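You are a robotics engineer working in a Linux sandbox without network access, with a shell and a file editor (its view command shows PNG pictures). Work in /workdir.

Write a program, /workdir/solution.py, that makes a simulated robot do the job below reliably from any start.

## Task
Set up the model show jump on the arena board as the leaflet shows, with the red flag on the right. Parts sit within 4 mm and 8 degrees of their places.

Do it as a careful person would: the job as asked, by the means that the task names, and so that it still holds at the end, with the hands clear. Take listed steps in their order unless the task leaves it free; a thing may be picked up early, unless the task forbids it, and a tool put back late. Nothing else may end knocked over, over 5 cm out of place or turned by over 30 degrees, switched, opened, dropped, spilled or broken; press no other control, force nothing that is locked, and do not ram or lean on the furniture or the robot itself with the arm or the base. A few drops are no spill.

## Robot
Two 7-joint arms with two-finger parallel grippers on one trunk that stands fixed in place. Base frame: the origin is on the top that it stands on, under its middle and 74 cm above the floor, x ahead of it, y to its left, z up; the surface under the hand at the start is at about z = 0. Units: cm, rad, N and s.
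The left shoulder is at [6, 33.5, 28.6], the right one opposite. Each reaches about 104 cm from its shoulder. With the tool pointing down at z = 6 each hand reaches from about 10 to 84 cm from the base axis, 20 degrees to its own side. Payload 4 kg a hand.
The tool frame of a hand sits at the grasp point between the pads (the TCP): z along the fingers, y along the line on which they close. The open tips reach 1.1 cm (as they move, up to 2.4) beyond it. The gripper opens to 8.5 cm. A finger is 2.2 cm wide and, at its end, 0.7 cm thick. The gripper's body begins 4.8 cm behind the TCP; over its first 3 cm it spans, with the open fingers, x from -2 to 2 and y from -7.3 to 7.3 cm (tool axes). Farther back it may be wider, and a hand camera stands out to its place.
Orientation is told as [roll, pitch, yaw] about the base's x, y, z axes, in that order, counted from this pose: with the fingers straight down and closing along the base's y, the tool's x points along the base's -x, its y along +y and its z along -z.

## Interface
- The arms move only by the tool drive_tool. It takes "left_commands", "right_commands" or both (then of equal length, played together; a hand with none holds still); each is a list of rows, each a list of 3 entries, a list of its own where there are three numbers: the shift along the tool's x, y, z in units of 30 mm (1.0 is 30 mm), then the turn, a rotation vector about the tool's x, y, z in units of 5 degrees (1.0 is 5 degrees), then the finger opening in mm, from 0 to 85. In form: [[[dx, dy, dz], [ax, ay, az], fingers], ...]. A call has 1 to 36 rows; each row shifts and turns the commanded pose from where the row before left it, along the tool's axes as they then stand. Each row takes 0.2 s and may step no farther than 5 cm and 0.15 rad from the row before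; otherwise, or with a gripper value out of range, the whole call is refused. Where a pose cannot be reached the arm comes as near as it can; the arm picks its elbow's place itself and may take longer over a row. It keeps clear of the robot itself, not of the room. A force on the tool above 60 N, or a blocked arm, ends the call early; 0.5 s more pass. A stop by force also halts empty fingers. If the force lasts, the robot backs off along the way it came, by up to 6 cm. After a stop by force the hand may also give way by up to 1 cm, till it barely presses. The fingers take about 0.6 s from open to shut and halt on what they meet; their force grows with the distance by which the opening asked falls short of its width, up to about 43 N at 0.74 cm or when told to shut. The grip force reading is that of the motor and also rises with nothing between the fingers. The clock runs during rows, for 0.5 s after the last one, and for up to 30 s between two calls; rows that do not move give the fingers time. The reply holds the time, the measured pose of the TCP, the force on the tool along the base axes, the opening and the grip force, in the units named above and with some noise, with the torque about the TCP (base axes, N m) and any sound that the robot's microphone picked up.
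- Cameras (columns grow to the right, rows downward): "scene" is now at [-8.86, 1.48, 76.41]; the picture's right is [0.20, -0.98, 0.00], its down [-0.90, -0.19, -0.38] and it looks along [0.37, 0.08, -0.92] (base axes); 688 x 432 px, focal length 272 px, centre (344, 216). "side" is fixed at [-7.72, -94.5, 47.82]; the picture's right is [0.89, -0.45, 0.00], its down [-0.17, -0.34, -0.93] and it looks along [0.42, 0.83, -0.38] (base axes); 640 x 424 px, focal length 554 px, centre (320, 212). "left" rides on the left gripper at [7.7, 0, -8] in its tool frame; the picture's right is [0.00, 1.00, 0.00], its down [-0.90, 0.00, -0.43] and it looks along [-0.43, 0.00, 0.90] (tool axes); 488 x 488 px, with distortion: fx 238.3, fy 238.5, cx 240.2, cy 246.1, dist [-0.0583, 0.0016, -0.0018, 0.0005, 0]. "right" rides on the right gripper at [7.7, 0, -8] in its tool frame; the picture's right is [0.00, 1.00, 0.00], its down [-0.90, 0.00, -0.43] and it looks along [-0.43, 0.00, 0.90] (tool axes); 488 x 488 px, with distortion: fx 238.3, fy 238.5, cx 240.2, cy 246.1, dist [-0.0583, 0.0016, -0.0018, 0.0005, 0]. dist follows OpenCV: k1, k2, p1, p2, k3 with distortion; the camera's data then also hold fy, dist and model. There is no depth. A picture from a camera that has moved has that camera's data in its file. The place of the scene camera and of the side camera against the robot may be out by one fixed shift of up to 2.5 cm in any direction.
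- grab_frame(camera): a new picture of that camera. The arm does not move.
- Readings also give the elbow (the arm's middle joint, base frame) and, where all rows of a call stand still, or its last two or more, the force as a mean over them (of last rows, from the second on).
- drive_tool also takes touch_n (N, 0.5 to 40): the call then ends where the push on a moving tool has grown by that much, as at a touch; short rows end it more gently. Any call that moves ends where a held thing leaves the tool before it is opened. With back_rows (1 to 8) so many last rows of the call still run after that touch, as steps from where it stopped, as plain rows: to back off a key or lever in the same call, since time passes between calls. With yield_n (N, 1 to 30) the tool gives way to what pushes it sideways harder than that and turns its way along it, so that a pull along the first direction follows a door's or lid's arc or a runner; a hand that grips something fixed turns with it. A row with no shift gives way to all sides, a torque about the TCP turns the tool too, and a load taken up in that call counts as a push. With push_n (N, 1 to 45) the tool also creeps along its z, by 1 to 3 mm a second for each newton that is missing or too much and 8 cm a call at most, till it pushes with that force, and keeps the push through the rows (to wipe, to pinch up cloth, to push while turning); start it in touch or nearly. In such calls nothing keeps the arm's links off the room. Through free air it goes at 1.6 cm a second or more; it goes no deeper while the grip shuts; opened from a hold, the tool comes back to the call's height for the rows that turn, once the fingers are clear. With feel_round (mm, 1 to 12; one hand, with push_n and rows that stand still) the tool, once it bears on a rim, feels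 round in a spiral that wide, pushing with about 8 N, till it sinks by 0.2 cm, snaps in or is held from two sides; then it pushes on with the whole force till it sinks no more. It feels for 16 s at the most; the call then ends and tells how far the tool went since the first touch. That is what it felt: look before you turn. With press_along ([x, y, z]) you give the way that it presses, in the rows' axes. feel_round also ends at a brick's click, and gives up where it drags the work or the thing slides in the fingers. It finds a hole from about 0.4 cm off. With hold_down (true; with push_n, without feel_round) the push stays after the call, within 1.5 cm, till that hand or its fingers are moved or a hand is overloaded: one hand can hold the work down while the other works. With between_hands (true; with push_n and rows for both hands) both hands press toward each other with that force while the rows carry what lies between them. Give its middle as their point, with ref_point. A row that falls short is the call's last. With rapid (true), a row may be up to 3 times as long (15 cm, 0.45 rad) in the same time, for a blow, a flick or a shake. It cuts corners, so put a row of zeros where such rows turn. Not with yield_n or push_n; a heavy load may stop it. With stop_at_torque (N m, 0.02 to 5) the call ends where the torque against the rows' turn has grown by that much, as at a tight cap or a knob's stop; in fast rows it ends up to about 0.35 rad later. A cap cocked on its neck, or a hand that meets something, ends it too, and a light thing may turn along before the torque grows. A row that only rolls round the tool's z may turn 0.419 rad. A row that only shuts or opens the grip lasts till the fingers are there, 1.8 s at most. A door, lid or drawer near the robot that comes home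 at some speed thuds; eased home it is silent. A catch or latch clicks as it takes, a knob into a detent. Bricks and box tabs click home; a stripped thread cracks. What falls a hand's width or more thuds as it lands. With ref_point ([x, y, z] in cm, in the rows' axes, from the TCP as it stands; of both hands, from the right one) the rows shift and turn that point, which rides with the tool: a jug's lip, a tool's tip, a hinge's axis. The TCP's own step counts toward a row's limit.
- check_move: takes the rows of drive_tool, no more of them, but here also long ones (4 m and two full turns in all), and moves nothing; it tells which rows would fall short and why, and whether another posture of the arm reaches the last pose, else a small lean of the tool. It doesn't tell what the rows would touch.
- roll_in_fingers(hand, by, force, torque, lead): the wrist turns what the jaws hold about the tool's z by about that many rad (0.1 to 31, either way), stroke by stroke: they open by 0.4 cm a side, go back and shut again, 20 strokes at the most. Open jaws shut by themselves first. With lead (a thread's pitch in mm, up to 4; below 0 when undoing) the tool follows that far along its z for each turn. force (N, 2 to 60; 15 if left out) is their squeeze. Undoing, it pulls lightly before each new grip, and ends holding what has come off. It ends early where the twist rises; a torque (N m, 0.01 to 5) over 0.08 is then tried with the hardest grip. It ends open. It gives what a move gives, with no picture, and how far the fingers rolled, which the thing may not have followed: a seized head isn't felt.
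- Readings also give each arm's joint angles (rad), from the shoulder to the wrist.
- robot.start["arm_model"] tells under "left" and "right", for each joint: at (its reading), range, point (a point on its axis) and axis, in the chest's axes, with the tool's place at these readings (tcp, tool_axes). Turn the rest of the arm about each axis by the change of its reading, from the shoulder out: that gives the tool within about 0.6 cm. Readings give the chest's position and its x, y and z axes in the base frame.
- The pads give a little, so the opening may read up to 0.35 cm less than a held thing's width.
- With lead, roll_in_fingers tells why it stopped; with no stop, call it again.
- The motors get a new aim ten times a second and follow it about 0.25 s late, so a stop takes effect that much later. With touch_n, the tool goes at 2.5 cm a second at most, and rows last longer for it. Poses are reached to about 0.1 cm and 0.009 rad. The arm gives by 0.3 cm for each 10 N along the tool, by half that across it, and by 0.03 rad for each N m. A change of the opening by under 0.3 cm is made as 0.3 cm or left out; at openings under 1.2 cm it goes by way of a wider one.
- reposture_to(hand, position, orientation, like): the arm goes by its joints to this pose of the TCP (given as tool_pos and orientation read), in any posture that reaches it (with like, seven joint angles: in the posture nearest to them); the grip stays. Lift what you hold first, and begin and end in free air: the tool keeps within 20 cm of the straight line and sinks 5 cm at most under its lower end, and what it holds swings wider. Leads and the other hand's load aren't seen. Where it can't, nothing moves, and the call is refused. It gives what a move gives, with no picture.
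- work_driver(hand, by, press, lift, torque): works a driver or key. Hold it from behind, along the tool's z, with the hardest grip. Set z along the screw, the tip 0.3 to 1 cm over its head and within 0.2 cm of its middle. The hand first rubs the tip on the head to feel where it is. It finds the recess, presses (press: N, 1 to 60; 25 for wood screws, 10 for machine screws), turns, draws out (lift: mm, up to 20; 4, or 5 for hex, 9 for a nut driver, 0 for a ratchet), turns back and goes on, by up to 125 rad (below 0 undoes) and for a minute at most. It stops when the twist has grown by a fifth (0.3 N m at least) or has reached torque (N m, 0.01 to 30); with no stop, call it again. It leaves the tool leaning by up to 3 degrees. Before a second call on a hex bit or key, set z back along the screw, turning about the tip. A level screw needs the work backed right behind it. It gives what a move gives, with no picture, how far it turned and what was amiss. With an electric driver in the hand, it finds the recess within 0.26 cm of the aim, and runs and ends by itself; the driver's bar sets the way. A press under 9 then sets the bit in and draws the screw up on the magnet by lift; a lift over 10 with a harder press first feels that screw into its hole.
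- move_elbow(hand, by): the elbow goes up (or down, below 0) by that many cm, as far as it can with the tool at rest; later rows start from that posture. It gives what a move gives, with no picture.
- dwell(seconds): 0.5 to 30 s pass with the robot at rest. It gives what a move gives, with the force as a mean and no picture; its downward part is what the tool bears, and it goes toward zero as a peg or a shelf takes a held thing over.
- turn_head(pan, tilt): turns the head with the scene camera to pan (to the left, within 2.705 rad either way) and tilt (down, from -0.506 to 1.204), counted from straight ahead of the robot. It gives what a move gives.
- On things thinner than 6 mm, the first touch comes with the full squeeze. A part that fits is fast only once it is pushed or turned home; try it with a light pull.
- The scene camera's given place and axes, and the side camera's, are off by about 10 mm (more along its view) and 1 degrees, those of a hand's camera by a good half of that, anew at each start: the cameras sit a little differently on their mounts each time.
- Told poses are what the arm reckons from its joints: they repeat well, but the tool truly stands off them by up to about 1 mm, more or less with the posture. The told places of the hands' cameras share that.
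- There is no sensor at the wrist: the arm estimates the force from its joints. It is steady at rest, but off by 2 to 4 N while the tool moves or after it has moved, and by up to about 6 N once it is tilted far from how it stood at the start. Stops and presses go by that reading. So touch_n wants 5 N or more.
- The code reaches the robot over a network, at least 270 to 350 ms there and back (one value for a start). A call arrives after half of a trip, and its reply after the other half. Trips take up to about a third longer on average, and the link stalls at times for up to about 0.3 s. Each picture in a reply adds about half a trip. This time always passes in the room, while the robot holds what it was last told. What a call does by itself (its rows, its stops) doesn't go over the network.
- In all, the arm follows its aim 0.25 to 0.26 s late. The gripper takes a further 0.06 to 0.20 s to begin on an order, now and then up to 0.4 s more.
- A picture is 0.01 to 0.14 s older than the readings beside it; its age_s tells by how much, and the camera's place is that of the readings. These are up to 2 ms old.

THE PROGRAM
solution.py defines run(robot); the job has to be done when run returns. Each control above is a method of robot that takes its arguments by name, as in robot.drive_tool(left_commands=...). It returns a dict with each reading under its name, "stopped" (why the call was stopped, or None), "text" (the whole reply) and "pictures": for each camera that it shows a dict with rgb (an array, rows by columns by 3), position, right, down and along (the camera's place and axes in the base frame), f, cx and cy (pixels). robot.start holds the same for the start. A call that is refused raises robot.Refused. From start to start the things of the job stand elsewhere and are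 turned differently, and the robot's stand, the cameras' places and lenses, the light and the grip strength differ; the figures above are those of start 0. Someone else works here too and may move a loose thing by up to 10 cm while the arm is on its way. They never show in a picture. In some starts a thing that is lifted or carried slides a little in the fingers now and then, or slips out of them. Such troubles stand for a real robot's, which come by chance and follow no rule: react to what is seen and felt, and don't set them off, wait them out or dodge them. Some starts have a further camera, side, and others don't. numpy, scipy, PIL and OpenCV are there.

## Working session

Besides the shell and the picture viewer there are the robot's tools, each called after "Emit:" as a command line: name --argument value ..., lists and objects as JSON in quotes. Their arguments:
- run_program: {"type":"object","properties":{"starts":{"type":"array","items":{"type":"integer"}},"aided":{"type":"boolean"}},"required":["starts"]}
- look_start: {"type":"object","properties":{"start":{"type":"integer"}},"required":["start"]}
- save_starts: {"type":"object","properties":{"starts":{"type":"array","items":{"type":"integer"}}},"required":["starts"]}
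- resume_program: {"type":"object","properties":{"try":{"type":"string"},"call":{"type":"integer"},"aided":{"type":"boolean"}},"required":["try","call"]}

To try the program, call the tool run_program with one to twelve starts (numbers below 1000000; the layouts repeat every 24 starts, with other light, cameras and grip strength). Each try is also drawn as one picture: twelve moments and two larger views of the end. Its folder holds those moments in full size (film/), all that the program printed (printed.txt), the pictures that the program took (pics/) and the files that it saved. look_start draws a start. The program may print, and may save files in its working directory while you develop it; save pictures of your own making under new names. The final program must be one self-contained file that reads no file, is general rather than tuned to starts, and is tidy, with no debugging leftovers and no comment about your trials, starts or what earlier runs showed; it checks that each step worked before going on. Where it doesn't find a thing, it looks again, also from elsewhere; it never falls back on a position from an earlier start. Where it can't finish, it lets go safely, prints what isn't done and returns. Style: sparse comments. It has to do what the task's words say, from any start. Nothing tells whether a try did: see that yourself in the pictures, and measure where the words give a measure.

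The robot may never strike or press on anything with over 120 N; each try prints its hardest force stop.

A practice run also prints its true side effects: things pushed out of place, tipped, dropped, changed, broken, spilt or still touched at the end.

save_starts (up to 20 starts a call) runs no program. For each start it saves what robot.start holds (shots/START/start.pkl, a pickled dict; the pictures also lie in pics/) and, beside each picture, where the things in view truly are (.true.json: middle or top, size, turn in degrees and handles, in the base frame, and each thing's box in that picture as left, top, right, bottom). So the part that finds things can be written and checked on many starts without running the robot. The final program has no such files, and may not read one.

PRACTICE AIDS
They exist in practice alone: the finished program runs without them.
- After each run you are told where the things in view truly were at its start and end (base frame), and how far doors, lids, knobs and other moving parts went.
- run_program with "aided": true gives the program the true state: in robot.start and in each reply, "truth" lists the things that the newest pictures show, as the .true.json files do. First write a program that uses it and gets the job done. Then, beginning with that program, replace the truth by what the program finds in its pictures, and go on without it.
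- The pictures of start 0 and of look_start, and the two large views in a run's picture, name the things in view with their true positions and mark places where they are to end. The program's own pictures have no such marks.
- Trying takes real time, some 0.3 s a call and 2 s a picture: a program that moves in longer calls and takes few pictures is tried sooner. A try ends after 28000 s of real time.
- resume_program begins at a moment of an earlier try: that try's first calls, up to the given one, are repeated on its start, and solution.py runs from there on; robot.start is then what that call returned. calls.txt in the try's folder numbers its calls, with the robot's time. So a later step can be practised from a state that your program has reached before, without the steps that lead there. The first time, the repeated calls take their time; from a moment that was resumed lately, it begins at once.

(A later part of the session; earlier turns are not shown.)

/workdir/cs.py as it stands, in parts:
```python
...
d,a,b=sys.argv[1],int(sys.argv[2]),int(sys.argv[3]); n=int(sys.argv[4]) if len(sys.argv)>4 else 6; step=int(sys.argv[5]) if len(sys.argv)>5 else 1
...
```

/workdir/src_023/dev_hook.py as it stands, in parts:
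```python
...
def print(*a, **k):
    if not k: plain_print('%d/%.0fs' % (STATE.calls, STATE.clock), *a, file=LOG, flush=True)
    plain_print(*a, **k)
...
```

```bash
cd /workdir && ls runs/043_start1404 runs/043_start1404/pics | head -30; cat snaplib.py; cat src/40_kinds.py
```

```text
runs/043_start1404:
calls.txt
film
film.png
log.txt
pics
printed.txt
snaps.pkl
solution.py

runs/043_start1404/pics:
000_left.json
000_left.png
000_right.json
000_right.png
000_scene.json
000_scene.png
000_side.json
000_side.png
001_scene.json
001_scene.png
007_left.json
007_left.png
009_left.json
009_left.png
012_left.json
012_left.png
016_left.json
016_left.png
025_right.json
from truthlib import *
KINDS={k.name:k for k in KIT}
def run_dir(r): return sorted(glob.glob('/workdir/runs/%03d_*'%r))[0] if isinstance(r,int) else r
def load_snaps(r):
    out=[]; f=open(run_dir(r)+'/snaps.pkl','rb'); start=pickle.load(f)
    while True:
        try: out.append(pickle.load(f))
        except Exception: break
    return start,out
class Stub:
    class Refused(Exception): pass
    def __init__(s,start,sn): s.start=start; s.sn=sn
    def grab_frame(s,camera):
        pic=dict(s.sn['pic']); pic['rgb']=cv2.imdecode(pic['rgb'],-1); return {'pictures':{camera:pic}}
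def restore(start,sn,mounts=None):
    job=Job(Stub(start,sn)); w=job.world
    w.board,w.house,w.leaflet,w.unseen=sn['board'],sn['house'],sn['leaflet'],sn['unseen']; w.stands=[Solid(*s) for s in sn['stands']]; w.emptied=[s.c[0,:2] for s in w.stands if len(s.c)==1]
    w.loose=[Thing(KINDS[k],T,e) for k,T,e,d in sn['loose']]
    for t,l in zip(w.loose,sn['loose']): t.doubt=l[3]
    for s in w.slots: s.filled=s.name in sn['filled']
    w.fallen={KINDS[k] for k in sn['fallen']}; job.scene_mount=(mounts or sn)['scene_mount']; job.margin=sn['margin']
    for a in job.arms:
        d=sn['arms'][a.name]
        for k in ('tool','aim','q','width','opening','mount','hold'): setattr(a,k,d[k])
        if mounts: a.mount=mounts['arms'][a.name]['mount']
        a.load=d['load'] and Thing(KINDS[d['load']],np.eye(4),0)
        if w.house is not None: job.choose_rest(a)
        if sn['busy']==a.name: job.busy=a
    arm=None if sn['cam']=='scene' else job.arms[sn['cam']=='right']
    return job,arm,job.look(arm)
def truth_of(sn):
    return [(kind_of(t['name']),true_pose(t),t) for t in sn['truth'] or [] if kind_of(t['name']) and 'centre' in t]
def maps_im(v):
    pal=np.array([(0,0,255),(0,200,0),(255,0,0),(255,255,255),(0,0,0),(90,160,190),(60,120,170)],float)
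    c=v.colours[...,:7]; im=(c@pal)/np.maximum(c.sum(2,keepdims=True),1)
    im[~v.clear]=im[~v.clear]*0.5+np.array([100,0,100])*0.5
    return im.astype(np.uint8)
def rgb_im(v): return v.rgb[...,::-1].astype(np.uint8).copy()
def fitsize(im,w,h):
    k=min(w/im.shape[1],h/im.shape[0]); r=cv2.resize(im,None,fx=k,fy=k,interpolation=cv2.INTER_AREA if k<1 else cv2.INTER_CUBIC)[:h,:w]
    o=np.zeros((h,w,3),np.uint8); o[:r.shape[0],:r.shape[1]]=r; return o
def draw(im,v,items,col=(255,255,0)):
    for k,T in items:
        for u in shown_edges(v,k.shape,inv(v.T)@T,None)[1]: im[int(round(u[1])),int(round(u[0]))]=col
    return im


# ---------------------------------------------------------------- the things of the job

BOARD_TOP, SOCKET_FLOOR, RECESS_FLOOR, RACK_FLOOR, CRADLE_FLOOR = 1.8, 0.6, 1.3, 0.5, 1.2
SOCKET_X, SOCKET_Y, PLANTER_X, PLANTER_Y = 13.5, {'short': 0.0, 'tall': 6.2}, 5.0, -5.5
SHOULDER, POST_TOP = {'short': 7.5, 'tall': 10.5}, {'short': 12.2, 'tall': 16.2}
POLE_ON_CUP, FLAG_DEPTH = 0.9, 1.4
COLOURS = ('red', 'green', 'blue', 'white', 'black', 'board', 'bench', 'wood', 'other')
QUARTERS = [flat(0, 0, 0, k * np.pi / 2) for k in range(4)]
UPRIGHT, OVERTURNED = [np.eye(3)], [spin(X * np.pi)]
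ON_PENNANT = [spin(Y * rad(68))]
ON_FACE, ON_END = ([spin(axis * s * np.pi / 2) for s in (1, -1)] for axis in (X, Y))


def grip(at, across, width, depth, cost=0.0):
    """Pads on both sides of a point; the tips pass it by depth."""
    return SimpleNamespace(at=np.array(at, float), across=across, width=width, depth=depth, cost=cost)


class Kind:
    """A sort of thing. Marks are coloured patches to spot it by; alike are the turns that leave it the same."""

    def __init__(self, name, shape, coats, step, marks=(), rests=UPRIGHT, grips=(), alike=QUARTERS[:1],
                 levels=(), bulk=None, hollows=()):
        self.name, self.shape, self.coats, self.marks, self.hollows = name, shape, coats, marks, hollows
        self.rests, self.grips, self.alike, self.levels = rests, grips, alike, list(levels)
        self.solid = shape.solid if bulk is None else bulk
        self.corners = self.solid.corners().reshape(-1, 3)
        self.middle = (self.corners.min(0) + self.corners.max(0)) / 2
        self.foot = self.corners[self.corners[:, 2] < self.corners[:, 2].min() + 0.01]
        self.radius = np.linalg.norm(self.corners - self.middle, axis=1).max()
        self.long = np.ptp(self.corners, axis=0).argmax()
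        self.paint(coats[0][1], step)

    def paint(self, body, step):
        """Points on the first coat's surface with their outward areas and colours; later coats cover earlier."""
        points, areas = [], []
        for c, R, h in zip(body.c, body.R, body.h):
            counts = np.ceil(2 * h / step).astype(int)
            for axis, side in itertools.product(range(3), (1, -1)):
                spans = [[side] if k == axis else (2 * np.arange(n) + 1) / n - 1 for k, n in enumerate(counts)]
                face = np.array(list(itertools.product(*spans))) * h @ R.T + c
                points.append(face)
                areas.append(np.tile(side * R[:, axis] * 4 * h.prod() / h[axis] / len(face), (len(face), 1)))
        points, areas = np.vstack(points), np.vstack(areas)
        bare = ~body.holds(points + 0.02 * unit(areas))
        if len(self.rests) == 1 and not self.grips:
            bare &= unit(areas)[:, 2] > 0.3
        self.points, self.areas = points[bare].astype('f'), areas[bare].astype('f')
        self.colours = self.colour_of(self.points)

    def colour_of(self, points):
        colours = np.full(len(points), COLOURS.index(self.coats[0][0]))
        for colour, solid in self.coats[1:]:
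            colours[solid.grown(0.01).holds(points)] = COLOURS.index(colour)
        return colours

    def nearest_rest(self, T):
        return max((R @ S[:3, :3] for R in self.rests for S in self.alike), key=lambda R: R[2] @ T[2, :3])

    def resting(self, R, level):
        """Its pose when turned by R and lying on a level, with its middle over the origin."""
        return pose(np.append(-(R @ self.middle)[:2], level - (self.corners @ R[2]).min()), R)


def make_board():
    sockets = [(s * SOCKET_X, y, 0) for s in (1, -1) for y in SOCKET_Y.values()]
    lines = [outline(33, 18, BOARD_TOP), outline(18.16, 2.36, BOARD_TOP)]
    lines += [outline(2.09, 2.09, BOARD_TOP) + at for at in sockets]
    lines += [outline(6.16, 2.36, BOARD_TOP) + (s * PLANTER_X, PLANTER_Y, 0) for s in (1, -1)]
    solid = box(33, 18, (0, BOARD_TOP))
    return Kind('board', Shape(solid, 0.45, box(1, 1, (0.5, 1)), np.vstack(lines)),
                [('bench', box(39, 24, (0, BOARD_TOP))), ('board', solid)], 3.0)


def make_leaflet():
    upright = pose(R=spin(X * rad(60)))
    sheet = box(42.3, (0, 30.3), (-0.3, 0)).at(upright)
    shape = Shape(sheet, 1.0, box(1, 1, 0.1).at(pose(sheet.c[0], sheet.R[0])), place(upright, outline(42.3, (0, 30.3), 0)))
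    return Kind('leaflet', shape, [('white', sheet)], 10.0, bulk=sheet + box(42.3, (0, 17), (0, 0.5)))


def make_wall():
    solid = box(18, 2.2, (0, 5))
    grips = [grip((x, 0, 3.4), Y, 2.2, 0.9, 0.12 * abs(x)) for x in (0, 3, -3, 6, -6)]
    grips += [grip((x, 0, 2.5), Z, 5.0, 0.8, 1 + 0.1 * abs(x)) for x in (0, 4, -4, 7, -7)]
    shape = Shape(solid, 0.4, lines=outline(18, 2.2, 4.8))
    return Kind('wall', shape, [('red', solid), ('white', box(19, 3, (4.7, 6)))], 0.75,
                [('white', (0, 0, 5)), ('red', (0, 0, 2.5))], UPRIGHT + ON_FACE[:1] + ON_END[:1] + OVERTURNED,
                grips, QUARTERS[::2])


def make_planter():
    solid = box(6.04, 2.22, (0, 2.1))
    grips = [grip((0, 0, 1.3), X, 6.0, 0.5)] + [grip((x, 0, 1.3), Y, 2.2, 0.5, 0.3 + 0.5 * abs(x)) for x in (0, 2, -2)]
    return Kind('planter', Shape(solid, 0.25), [('green', solid), ('other', box(5.6, 1.8, (1.9, 3.1)))], 0.6,
                [('green', (0, 0, 1.3))], UPRIGHT + ON_FACE[:1] + ON_END[:1] + OVERTURNED,
                grips, QUARTERS[::2], bulk=solid + box(5.6, 1.8, (2, 3.1)))


def make_standard(size, colour):
    shoulder, top = SHOULDER[size], POST_TOP[size]
    solid = box(2, 2, (0, shoulder - 0.03)) + box(1.4, 1.4, (shoulder - 0.5, top - 0.2))
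    panel = np.array([(1, -0.55, 2.35), (1, 0.55, 2.35), (1, 0.55, shoulder - 1.03), (1, -0.55, shoulder - 1.03)])
    lines = np.vstack([place(T, np.stack([panel, np.roll(panel, -1, 0)], 1)) for T in QUARTERS])
    panels = join([box(2.1, 1.1, (2.35, shoulder - 1)).at(T) for T in QUARTERS[:2]])
    shown = box(2, 2, (1.2, shoulder)) + box(1.4, 1.4, (shoulder - 0.5, top - 0.1))
    grips = [grip((0, 0, top - 1.9), axis, 1.4, 1.1) for axis in (X, Y)]
    grips += [grip((0, 0, z), axis, 2.0, 0.7, cost) for axis in (X, Y) for z, cost in ((shoulder - 1.6, 1.0), (1.5, 2.5))]
    return Kind(size + ' standard', Shape(solid, 0.25, lines=lines), [('white', shown), (colour, panels)], 0.66,
                [(colour, (0, 0, shoulder / 2 + 0.7))], UPRIGHT + ON_FACE[:1], grips, QUARTERS, [RACK_FLOOR],
                bulk=solid + box(1.2, 1.2, (top - 1, top)))


def make_cup():
    sleeve = [box((0.775, 1.09), 2.18, (0, 1.6)).at(T) for T in QUARTERS]
    cradle = [box((1, 3.2), (s * 0.7, s * 0.93), (0, 1.35)) for s in (1, -1)] + [box((1, 3.2), 1.86, (0, 0.3))]
    bulk = box(2.18, 2.18, (0, 1.6)) + box((1, 3.2), 1.86, (0, 1.35))
    return Kind('cup', Shape(join(sleeve + cradle), 0.2), [('black', bulk)], 0.45, [('black', (1.0, 0, 0.8))],
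                UPRIGHT + ON_FACE + ON_END + OVERTURNED,
                [grip((1.055, 0, 0.8), X, 4.29, 0.55), grip((0, 0, 0.8), Y, 2.18, 0.55, 0.2), grip((0, 0, 0.8), Z, 1.6, 0.55, 2)],
                bulk=bulk, hollows=[box(1.7, 1.7, (0.02, 1.58)), box((1, 3.18), 1.5, (0.2, 1.33))])


def make_pole(colour):
    core = box(24.5, 0.84, 0.84)
    rings = [[(x, 0.6 * np.cos(a), 0.6 * np.sin(a)), (x, 0.6 * np.cos(a + 0.4), 0.6 * np.sin(a + 0.4))]
             for x in np.arange(8) * 3.5 - 12.25 for a in np.arange(0, 6.2, 0.4)]
    stripes = join([box(3.5, 2, 2).at(flat(x, 0)) for x in (-7, 0, 7)])
    round_ = drum(0.56, 24.5).at(pose(R=ON_END[0]))
    shape = Shape(round_, 0.4, box(1, 0.1, 0.1), rings, [((-12.25, 0, 0), (12.25, 0, 0), 0.6)])
    grips = [grip((x, 0, 0), Y, 1.2, 0.75, 0.3 * abs(x)) for x in (0, 2.5, -2.5, 5, -5, 8, -8, 11.3, -11.3)]
    return Kind(colour + ' pole', shape, [(colour, core), ('white', stripes)], 0.7,
                [(colour, (3.5, 0, 0)), (colour, (10.5, 0, 0))], UPRIGHT, grips, QUARTERS[::2], [CRADLE_FLOOR],
                bulk=box(24.5, 1.2, 1.2))


def make_flag(colour):
    cap = box(2.08, 2.08, (0, 1.69))
    hems = np.array([[(0.2, 0, 5.98), (3.0, 0, 4.88)], [(0.2, 0, 3.85), (3.0, 0, 4.88)]])
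    cloth = [box((0, x), 0.18, (3.78 + 0.37 * x, 6.06 - 0.39 * x)) for x in (0.6, 1.2, 1.8, 2.4)]
    cloth += [beam(*(hem - inward * Z), 0.26, 0.19) for hem, inward in zip(hems, (0.14, -0.14))]
    solid = join([cap, box(0.28, 0.28, (1, 6))] + cloth)
    shape = Shape(solid, 0.2, cap, np.vstack([hems + 0.1 * Y, hems - 0.1 * Y]), [((0, 0, 1.7), (0, 0, 3.8), 0.19)])
    bulk = join([cap, box(0.4, 0.4, (1, 6)), box((0, 1.5), 0.2, (3.7, 6)), box((1.5, 3), 0.2, (4.3, 5.5))])
    grips = [grip((0, 0, z), axis, 2.09, 0.6, cost + extra) for axis, cost in ((Y, 0), (X, 0.5)) for z, extra in ((0.9, 0), (0.1, 3))]
    grips += [grip(0.85 * Z + 0.75 * T[:3, 0], Z, 1.69, 0.4, 4) for T in QUARTERS]
    return Kind(colour + ' flag', shape, [(colour, solid)], 0.55, [(colour, (0.2, 0, 1.8))],
                UPRIGHT + ON_FACE + ON_END[1:] + ON_PENNANT, grips, bulk=bulk)


BOARD, LEAFLET = make_board(), make_leaflet()
WALL, PLANTER, CUP = make_wall(), make_planter(), make_cup()
STANDARD = {'short': make_standard('short', 'red'), 'tall': make_standard('tall', 'blue')}
POLE = {'short': make_pole('red'), 'tall': make_pole('blue')}
FLAG = {1: make_flag('red'), -1: make_flag('white')}
KIT = {WALL: 1, PLANTER: 2, STANDARD['short']: 2, STANDARD['tall']: 2, CUP: 4,
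       POLE['short']: 1, POLE['tall']: 1, FLAG[1]: 1, FLAG[-1]: 1}
```

```bash
cd /workdir && ls runs/043_start1404/pics | grep png | tail -14; python - <<'E'
import cv2,glob,numpy as np
fs=sorted(glob.glob('/workdir/runs/043_start1404/pics/*.png'))
sel=[f for f in fs if any(f.split('/')[-1].startswith(p) for p in ('329','340','344','356'))]
print(sel)
ims=[cv2.resize(cv2.imread(f),(732,732),interpolation=cv2.INTER_CUBIC) for f in sel[:4]]
cv2.imwrite('/workdir/v/a.png',np.vstack([np.hstack(ims[:2]),np.hstack(ims[2:4])]))
E
```

```text
371_right.png
374_right.png
378_right.png
382_left.png
386_left.png
389_left.png
391_left.png
394_left.png
396_left.png
398_left.png
400_left.png
402_left.png
404_left.png
406_left.png
['/workdir/runs/043_start1404/pics/340_right.png']Traceback (most recent call last):
  File "<stdin>", line 6, in <module>
    return _nx.concatenate(arrs, 1, dtype=dtype, casting=casting)
           ~~~~~~~~~~~~~~~^^^^^^^^^^^^^^^^^^^^^^^^^^^^^^^^^^^^^^^
ValueError: need at least one array to concatenate
```

View /workdir/v/a.png

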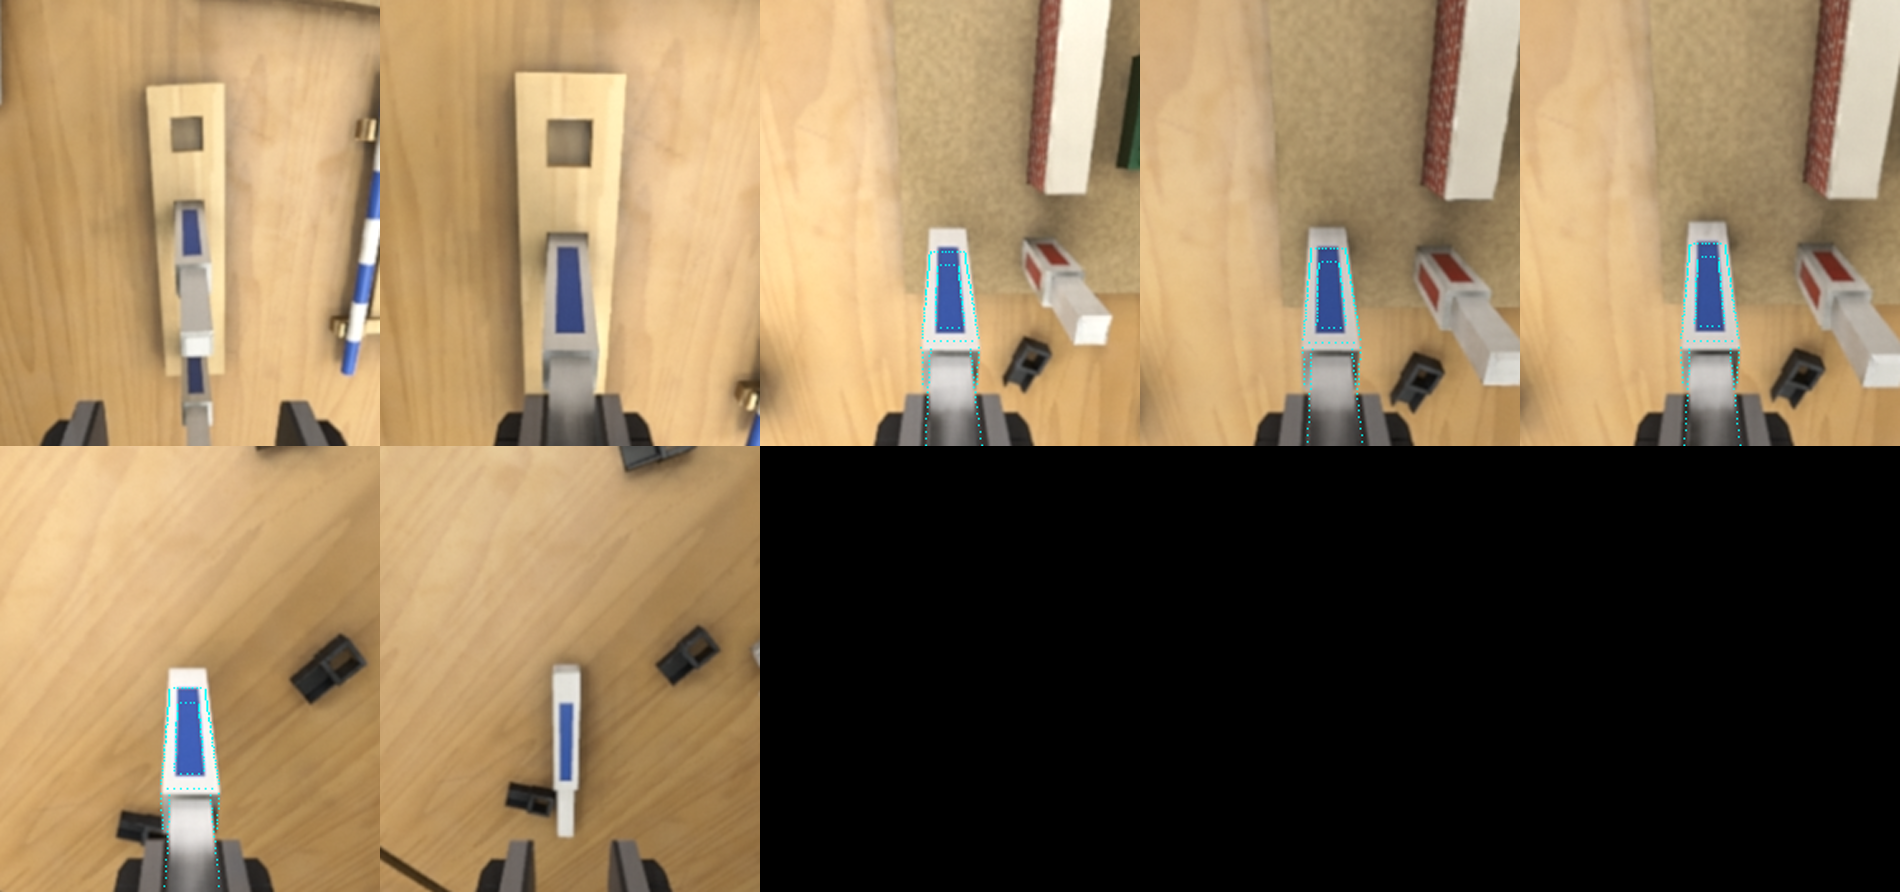

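```bash
cd /workdir && cat cs.py; python - <<'E'
import cv2,glob,numpy as np
fs=sorted(glob.glob('/workdir/runs/043_start1404/pics/*.png'))
sel=[f for f in fs if any(f.split('/')[-1].startswith(p) for p in ('378','391','394','406'))]
print(sel)
ims=[cv2.resize(cv2.imread(f),(732,732),interpolation=cv2.INTER_CUBIC) for f in sel[:4]]
cv2.imwrite('/workdir/v/a.png',np.vstack([np.hstack(ims[:2]),np.hstack(ims[2:4])]))
E
tail -30 runs/043_start1404/printed.txt | cut -c1-250
```

```text
import sys,glob,json,cv2,numpy as np,os
d,a,b=sys.argv[1],int(sys.argv[2]),int(sys.argv[3]); n=int(sys.argv[4]) if len(sys.argv)>4 else 6; step=int(sys.argv[5]) if len(sys.argv)>5 else 1
fs=sorted(f for f in glob.glob('runs/%s/pics/*.png'%d) if not os.path.basename(f).startswith('000'))
fs.sort(key=lambda f:int(os.path.basename(f).split('_')[0]))
calls=[l.split() for l in open('runs/%s/calls.txt'%d) if 'grab_frame' in l]
print(len(fs),len(calls))
S=1900//n; ims=[]
for i in range(a,min(b,len(fs)),step):
    im=cv2.resize(cv2.imread(fs[i]),(S,S),interpolation=cv2.INTER_AREA); j=json.load(open(fs[i][:-3]+'json'))
    cv2.putText(im,'%d c%s %ss %s'%(i,calls[i][0],calls[i][1].split('.')[0],os.path.basename(fs[i]).split('_')[1][0]),(3,16),0,.55,(255,0,255),2)
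    cv2.putText(im,'%.0f %.0f %.1f'%tuple(j['position']),(3,S-6),0,.5,(0,255,255),1); ims.append(im)
while len(ims)%n: ims.append(ims[0]*0)
cv2.imwrite('v/cs.png',np.vstack([np.hstack(ims[i:i+n]) for i in range(0,len(ims),n)]))
['/workdir/runs/043_start1404/pics/378_right.png', '/workdir/runs/043_start1404/pics/391_left.png', '/workdir/runs/043_start1404/pics/394_left.png', '/workdir/runs/043_start1404/pics/406_left.png']
Trying again: the cup slipped out of the fingers.
Trying again: the red pole has slid too far in the fingers.
Trying again: there is no spot to put the red pole down.
Trying again: there is no spot to put the red pole down.
Trying again: there is no spot to put the red pole down.
Trying again: there is no spot to put the red pole down.
Trying again: there is no spot to put the red pole down.
Trying again: there is no spot to put the red pole down.
Trying again: there is no spot to put the red pole down.
Stopping: there is no spot to put the red pole down.
Not done: the red pole, the blue pole, the red flag, the white flag.
sim 992 s, real 2079 s, 114 pictures
```

View /workdir/v/a.png

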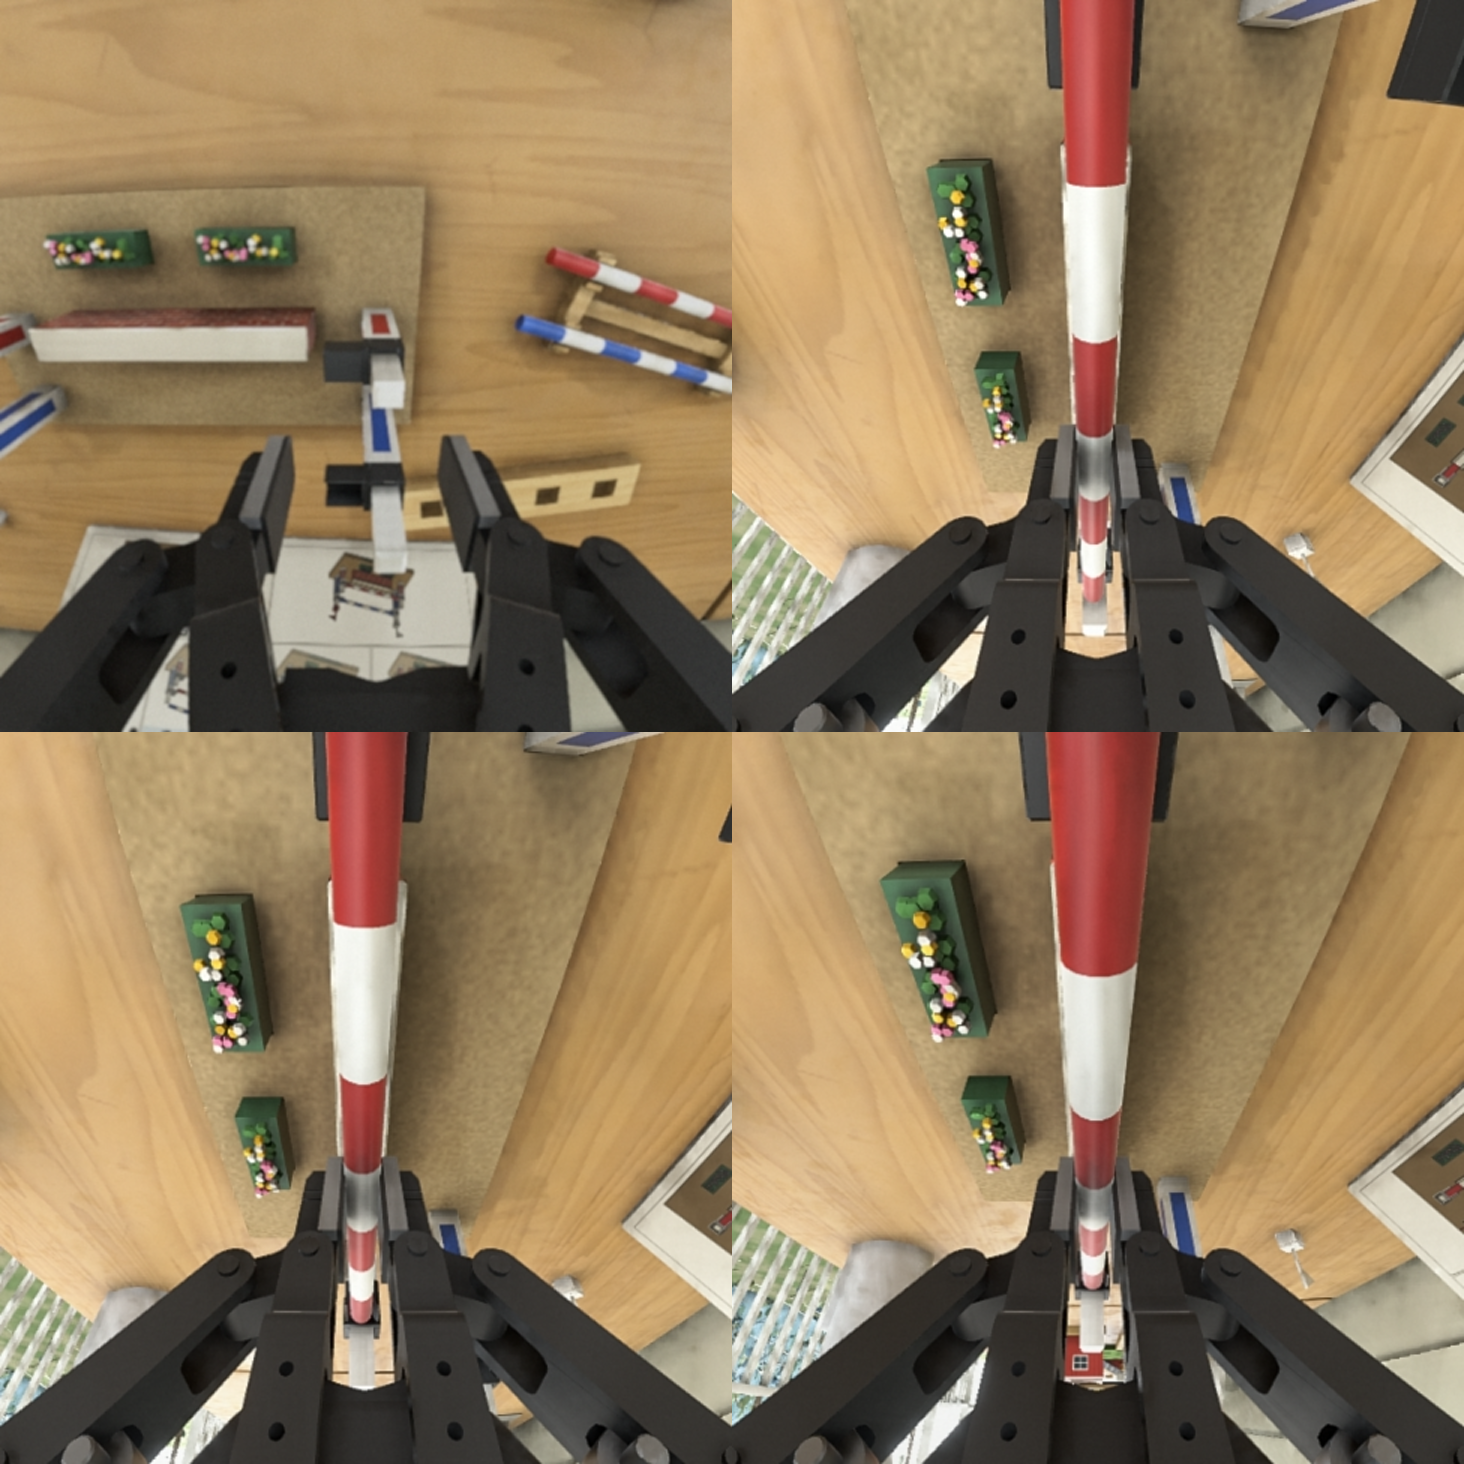

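```bash
cd /workdir && grep -v "repos\|drive" runs/043_start1404/log.txt | awk -F/ '$1>=255 && $1<=319' | cut -c1-260; cat src/55_tumble.py
```

```text
256/633s PIC 79 right fit_in>seat>sight_slot
256/633s see_load ('score 0.50', 'moved', [-0.01, -0.02, -0.01], [-0.1, -0.0, 0.1]) (0.2s)
256/633s see_board [30.84  2.04  0.04] y-90.1 t0.1 (0.2s)
256/633s sight_slot ('[ 30.94 -10.44  10.67] y0.1 t0.7', 'off', [-0.05, -0.01, -0.07]) (0.4s)
256/633s standing_off above -0.06 beside 0.04 (0.0s)
260/639s PIC 80 right _run_code><module>>fit_in
260/639s see_board [30.88  1.97  0.  ] y-90.1 t0.1 (0.3s)
260/639s see_slot ('the cup on the right short standard', True) (0.0s)
260/639s choose ('cup', '[ 13.79 -28.87   1.6 ] y137.6 t0.0', 'left', 'w', 4.29, '[ 13.47 -27.67   2.71] y47.6 t24.0', 'STAGE', 'cost 13.7') (192.0s)
264/684s PIC 81 left _run_code><module>>approach
264/684s observe ('lack', [], [('cup', '[ 14.14 -28.79   1.6 ] y137.5 t0.0', 0.18, 0.51)]) (0.6s)
264/684s choose ('cup', '[ 14.14 -28.79   1.6 ] y137.5 t0.0', 'right', 'w', 2.18, '[ 15.22 -29.79   2.57] y137.5 t53.0', 'STAGE', 'cost 12.5') (12.2s)
268/715s PIC 82 right _run_code><module>>approach
268/715s observe ('lack', [], [('cup', '[ 13.96 -28.85   1.6 ] y137.9 t0.0', 0.12, 0.68)]) (0.5s)
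268/715s choose ('cup', '[ 13.96 -28.85   1.6 ] y137.9 t0.0', 'right', 'w', 2.18, '[ 15.26 -30.02   2.57] y137.9 t53.0', 'STAGE', 'cost 12.3') (8.6s)
272/733s PIC 83 right <module>>take>study
272/733s grip fit 0.58 moved [0.01 0.04 0.03] [-0.  -0.1  0. ]
272/733s grip fit 0.61 moved [0.   0.01 0.03] [-0.  -0.1  0. ]
272/733s grip fit 0.60 moved [0.01 0.13 0.03] [-0.  -0.2  0. ]
272/733s likeness 139 (0.0s)
275/743s PIC 84 right _run_code><module>>put_down
275/743s see_load ('score 0.73', 'moved', [-0.06, -0.06, -0.07], [-0.1, 0.0, 0.1]) (0.2s)
280/753s PIC 85 right _run_code><module>>put_down
280/753s observe ('lack', [], [('cup', '[ 30.62 -30.54   3.2 ] y-138.6 t90.0', 0.2, 1.0)]) (0.6s)
282/758s PIC 86 right find>examine>look_from
284/762s PIC 87 right find>examine>look_from
286/770s PIC 88 right find>examine>look_from
286/770s triangulate ('cup', '[ 30.68 -30.66   3.24] y123.7 t90.0', 'up 0.00', [0.91, 0.88, 0.64], 'lead 0.16') (3.0s)
288/776s PIC 89 right find>examine>look_from
288/776s triangulate ('cup', '[ 30.69 -30.65   3.22] y148.5 t90.0', 'up 0.00', [0.91, 0.93, 0.64, 0.91], 'lead 0.28') (3.9s)
290/787s PIC 90 right find>examine>look_from
290/787s triangulate ('cup', '[ 29.65 -29.57   3.18] y-48.3 t86.2', 'up 0.07', [0.71, 0.73, 0.66, 0.88, 0.76], 'lead 0.04') (5.0s)
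290/787s choose ('cup', '[ 29.65 -29.57   3.18] y-48.3 t86.2', 'right', 'w', 2.18, '[ 31.59 -31.63   4.76] y133.1 t53.0', 'STAGE', 'cost 7.0') (1.2s)
293/803s PIC 91 right _run_code><module>>approach
293/803s observe ('lack', [], [('cup', '[ 29.68 -29.58   3.19] y-46.6 t86.2', 0.12, 0.1)]) (0.6s)
293/803s choose ('cup', '[ 29.68 -29.58   3.19] y-46.6 t86.2', 'right', 'w', 2.18, '[ 31.69 -31.57   4.78] y134.9 t53.0', 'STAGE', 'cost 6.2') (1.1s)
296/816s PIC 92 right approach>look_at>look_from
296/816s observe ('lack', [], [('red flag', '[ 47.25 -38.     0.  ] y9.1 t0.0', 0.27, 0.96)]) (1.0s)
296/816s choose ('cup', '[ 29.68 -29.58   3.19] y-46.6 t86.2', 'right', 'w', 2.18, '[ 31.69 -31.57   4.78] y134.9 t53.0', 'STAGE', 'cost 7.0') (1.4s)
299/829s PIC 93 right _run_code><module>>approach
299/829s observe ('lack', [], [('cup', '[ 29.67 -29.59   3.19] y-47.0 t86.2', 0.12, 0.32)]) (0.6s)
299/829s choose ('cup', '[ 29.67 -29.59   3.19] y-47.0 t86.2', 'right', 'w', 2.18, '[ 31.66 -31.6    4.78] y134.5 t53.0', 'STAGE', 'cost 6.2') (1.0s)
303/839s PIC 94 right <module>>take>study
303/839s grip fit 0.38 moved [-0.02  0.05 -0.01] [-0.  0.  0.]
303/839s grip fit 0.38 moved [-0.02 -0.04 -0.01] [0.  0.1 0. ]
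303/839s grip fit 0.37 moved [-0.02  0.04 -0.01] [-0. -0.  0.]
303/839s likeness 106 (0.0s)
307/852s PIC 95 right _run_code><module>>put_down
307/852s see_load ('score 0.68', 'moved', [-0.09, -0.01, -0.01], [-0.0, 0.2, -0.0]) (0.2s)
312/862s PIC 96 right _run_code><module>>put_down
312/862s observe ('lack', [], [('cup', '[ 38.09 -22.99   0.  ] y89.8 t0.0', 0.2, 0.88)]) (0.8s)
312/862s choose ('cup', '[ 38.09 -22.99   0.  ] y89.8 t0.0', 'right', 'w', 4.29, '[ 38.09 -21.94   2.45] y-0.2 t0.0', 'the cup on the left short standard', 'cost 0.6') (0.1s)
314/867s PIC 97 right _run_code><module>>approach
314/867s observe ('lack', [], [('white flag', '[ 53.49 -26.94   0.  ] y-41.1 t0.0', 0.19, 1.0), ('cup', '[ 38.08 -23.25   0.  ] y90.4 t0.0', 0.11, 1.0)]) (0.8s)
314/867s choose ('cup', '[ 38.08 -23.25   0.  ] y90.4 t0.0', 'right', 'w', 4.29, '[ 38.07 -22.2    2.45] y0.4 t0.0', 'the cup on the left short standard', 'cost -0.3') (0.1s)
318/877s PIC 98 right <module>>take>study
318/877s grip fit 0.44 moved [-0.05 -0.   -0.03] [-0.1  0.   0.1]
318/877s grip fit 0.44 moved [-0.05 -0.1  -0.03] [-0.1  0.   0.1]
318/877s grip fit 0.47 moved [-0.04 -0.   -0.04] [-0.1  0.   0.1]
318/877s likeness 159 (0.0s)


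# ---------------------------------------------------------------- things that have fallen and may lie anyhow

def jolted(kind, T, moves):
    """A pose after each move: a shift, and a turn about the thing's middle."""
    R, middle = Rotation.from_rotvec(moves[:, 3:]).as_matrix(), place(T, kind.middle)
    poses = np.tile(np.eye(4), (len(moves), 1, 1))
    poses[:, :3, :3], poses[:, :3, 3] = R @ T[:3, :3], R @ (T[:3, 3] - middle) + middle + moves[:, :3]
    return poses


def propped(kind, T, eye):
    """Poses that lie along the same line as T when seen from the eye."""
    sight = unit(eye - place(T, kind.middle))
    normal = unit(np.cross(sight, T[:3, kind.long]))
    moves = [np.append(near * sight, turn * normal) for near in np.arange(-1.2, 9, 1.2) for turn in rad(np.arange(0, 360, 12))]
    return jolted(kind, T, np.array(moves))


def joint_merit(views, kind, poses):
    sunk = -(poses[:, 2, :3] @ kind.corners.T + poses[:, 2, 3:]).min(1)
    merits = sum(merit(view, kind, poses) for view in views)
    return merits - np.abs(merits) * np.maximum(sunk - 0.5, 0)


def tumble(views, kind, T):
    """Moves a pose every way until its colours fit all the views best."""
    rng = np.random.default_rng(0)
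    for spread in (1.2, 1.2, 0.8, 0.8, 0.6, 0.5, 0.4, 0.3, 0.2, 0.15):
        moves = rng.normal(0, spread, (60, 6)) * (rng.random((60, 6)) < 0.6) / np.repeat([1, max(kind.radius, 3)], 3)
        poses = np.append(jolted(kind, T, moves), [T], 0)
        T = poses[joint_merit(views, kind, poses).argmax()]
    return T


def rested(kind, T):
    """A pose tipped about the thing's middle onto its nearest rest; a pole is only rolled."""
    turn = Rotation.align_vectors([Z], [T[:3, :3] @ kind.nearest_rest(T)[2]])[0].as_rotvec()
    if kind in POLE.values():
        turn = -np.arctan2(T[2, 1], T[2, 2]) * T[:3, 0]
    return jolted(kind, T, np.append(np.zeros(3), turn)[None])[0]


def settle_jointly(views, kind, T, blocks, level=False):
    sigma = np.array([0.5] * 3 + [0.002 if level else 0.5 / max(kind.radius, 4)] * 2 + [0.5 / max(kind.radius, 4)])
    for reaches in ([5, 4, 3, 2.5], [2.5, 2, 1.5, 1.5]):
        fit = fit_edges([(view, kind.shape, view.robot + blocks) for view in views],
                        lambda x: [inv(view.T) @ jolted(kind, T, x[None])[0] for view in views], sigma, reaches)
        T = jolted(kind, T, fit.x[None])[0]
    return rested(kind, T) if kind in POLE.values() else T, np.array(fit.score)


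def triangulate(views, kind, guess, eye, blocks):
    """A thing's pose from several views and a guess as seen from the eye, its edges' fit in each, and its lead."""
    def costs():
        poses = [T for T, _ in fits]
        sunk = [max(-0.25 - min(lowest(solid), solid.gap(blocks, 0)), 0) for solid in map(kind.solid.at, poses)]
        _, clear, right = sum(np.array(agreement(view, kind, np.array(poses))) for view in views)
        match = 0.3 * np.array([edges.sum() for _, edges in fits]) + 0.5 * len(views) * right / np.maximum(clear, 1)
        return sum(misfits(view, kind, poses, view.clear) for view in views) + sunk - match

    poses = np.concatenate([propped(kind, T, eye) for T in [guess] + rivals(kind, guess, True)])
    starts = best_unlike(kind, poses, joint_merit(views, kind, poses), 6, 2.0)
    poses = np.array([tumble(views, kind, T) for T in starts])
    poses = best_unlike(kind, poses, joint_merit(views, kind, poses), 4, 0.6)
    fits = [settle_jointly(views, kind, T, blocks) for T in [guess, *poses]]
    best = fits[costs().argmin()][0]
    rolls = [best @ flat(0, 0, 0, rad(turn)) for turn in (30, -30)] if kind in STANDARD.values() else []
    fits += [settle_jointly(views, kind, T, blocks) for T in rolls or rivals(kind, rested(kind, best), True)]
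    fits.append(settle_jointly(views, kind, rested(kind, fits[costs().argmin()][0]), blocks, True))
    cost = costs()
    cost[-1] -= 0.15
    T, edges = fits[cost.argmin()]
    return T, edges, lead_of(kind, [T for T, _ in fits], cost)
```

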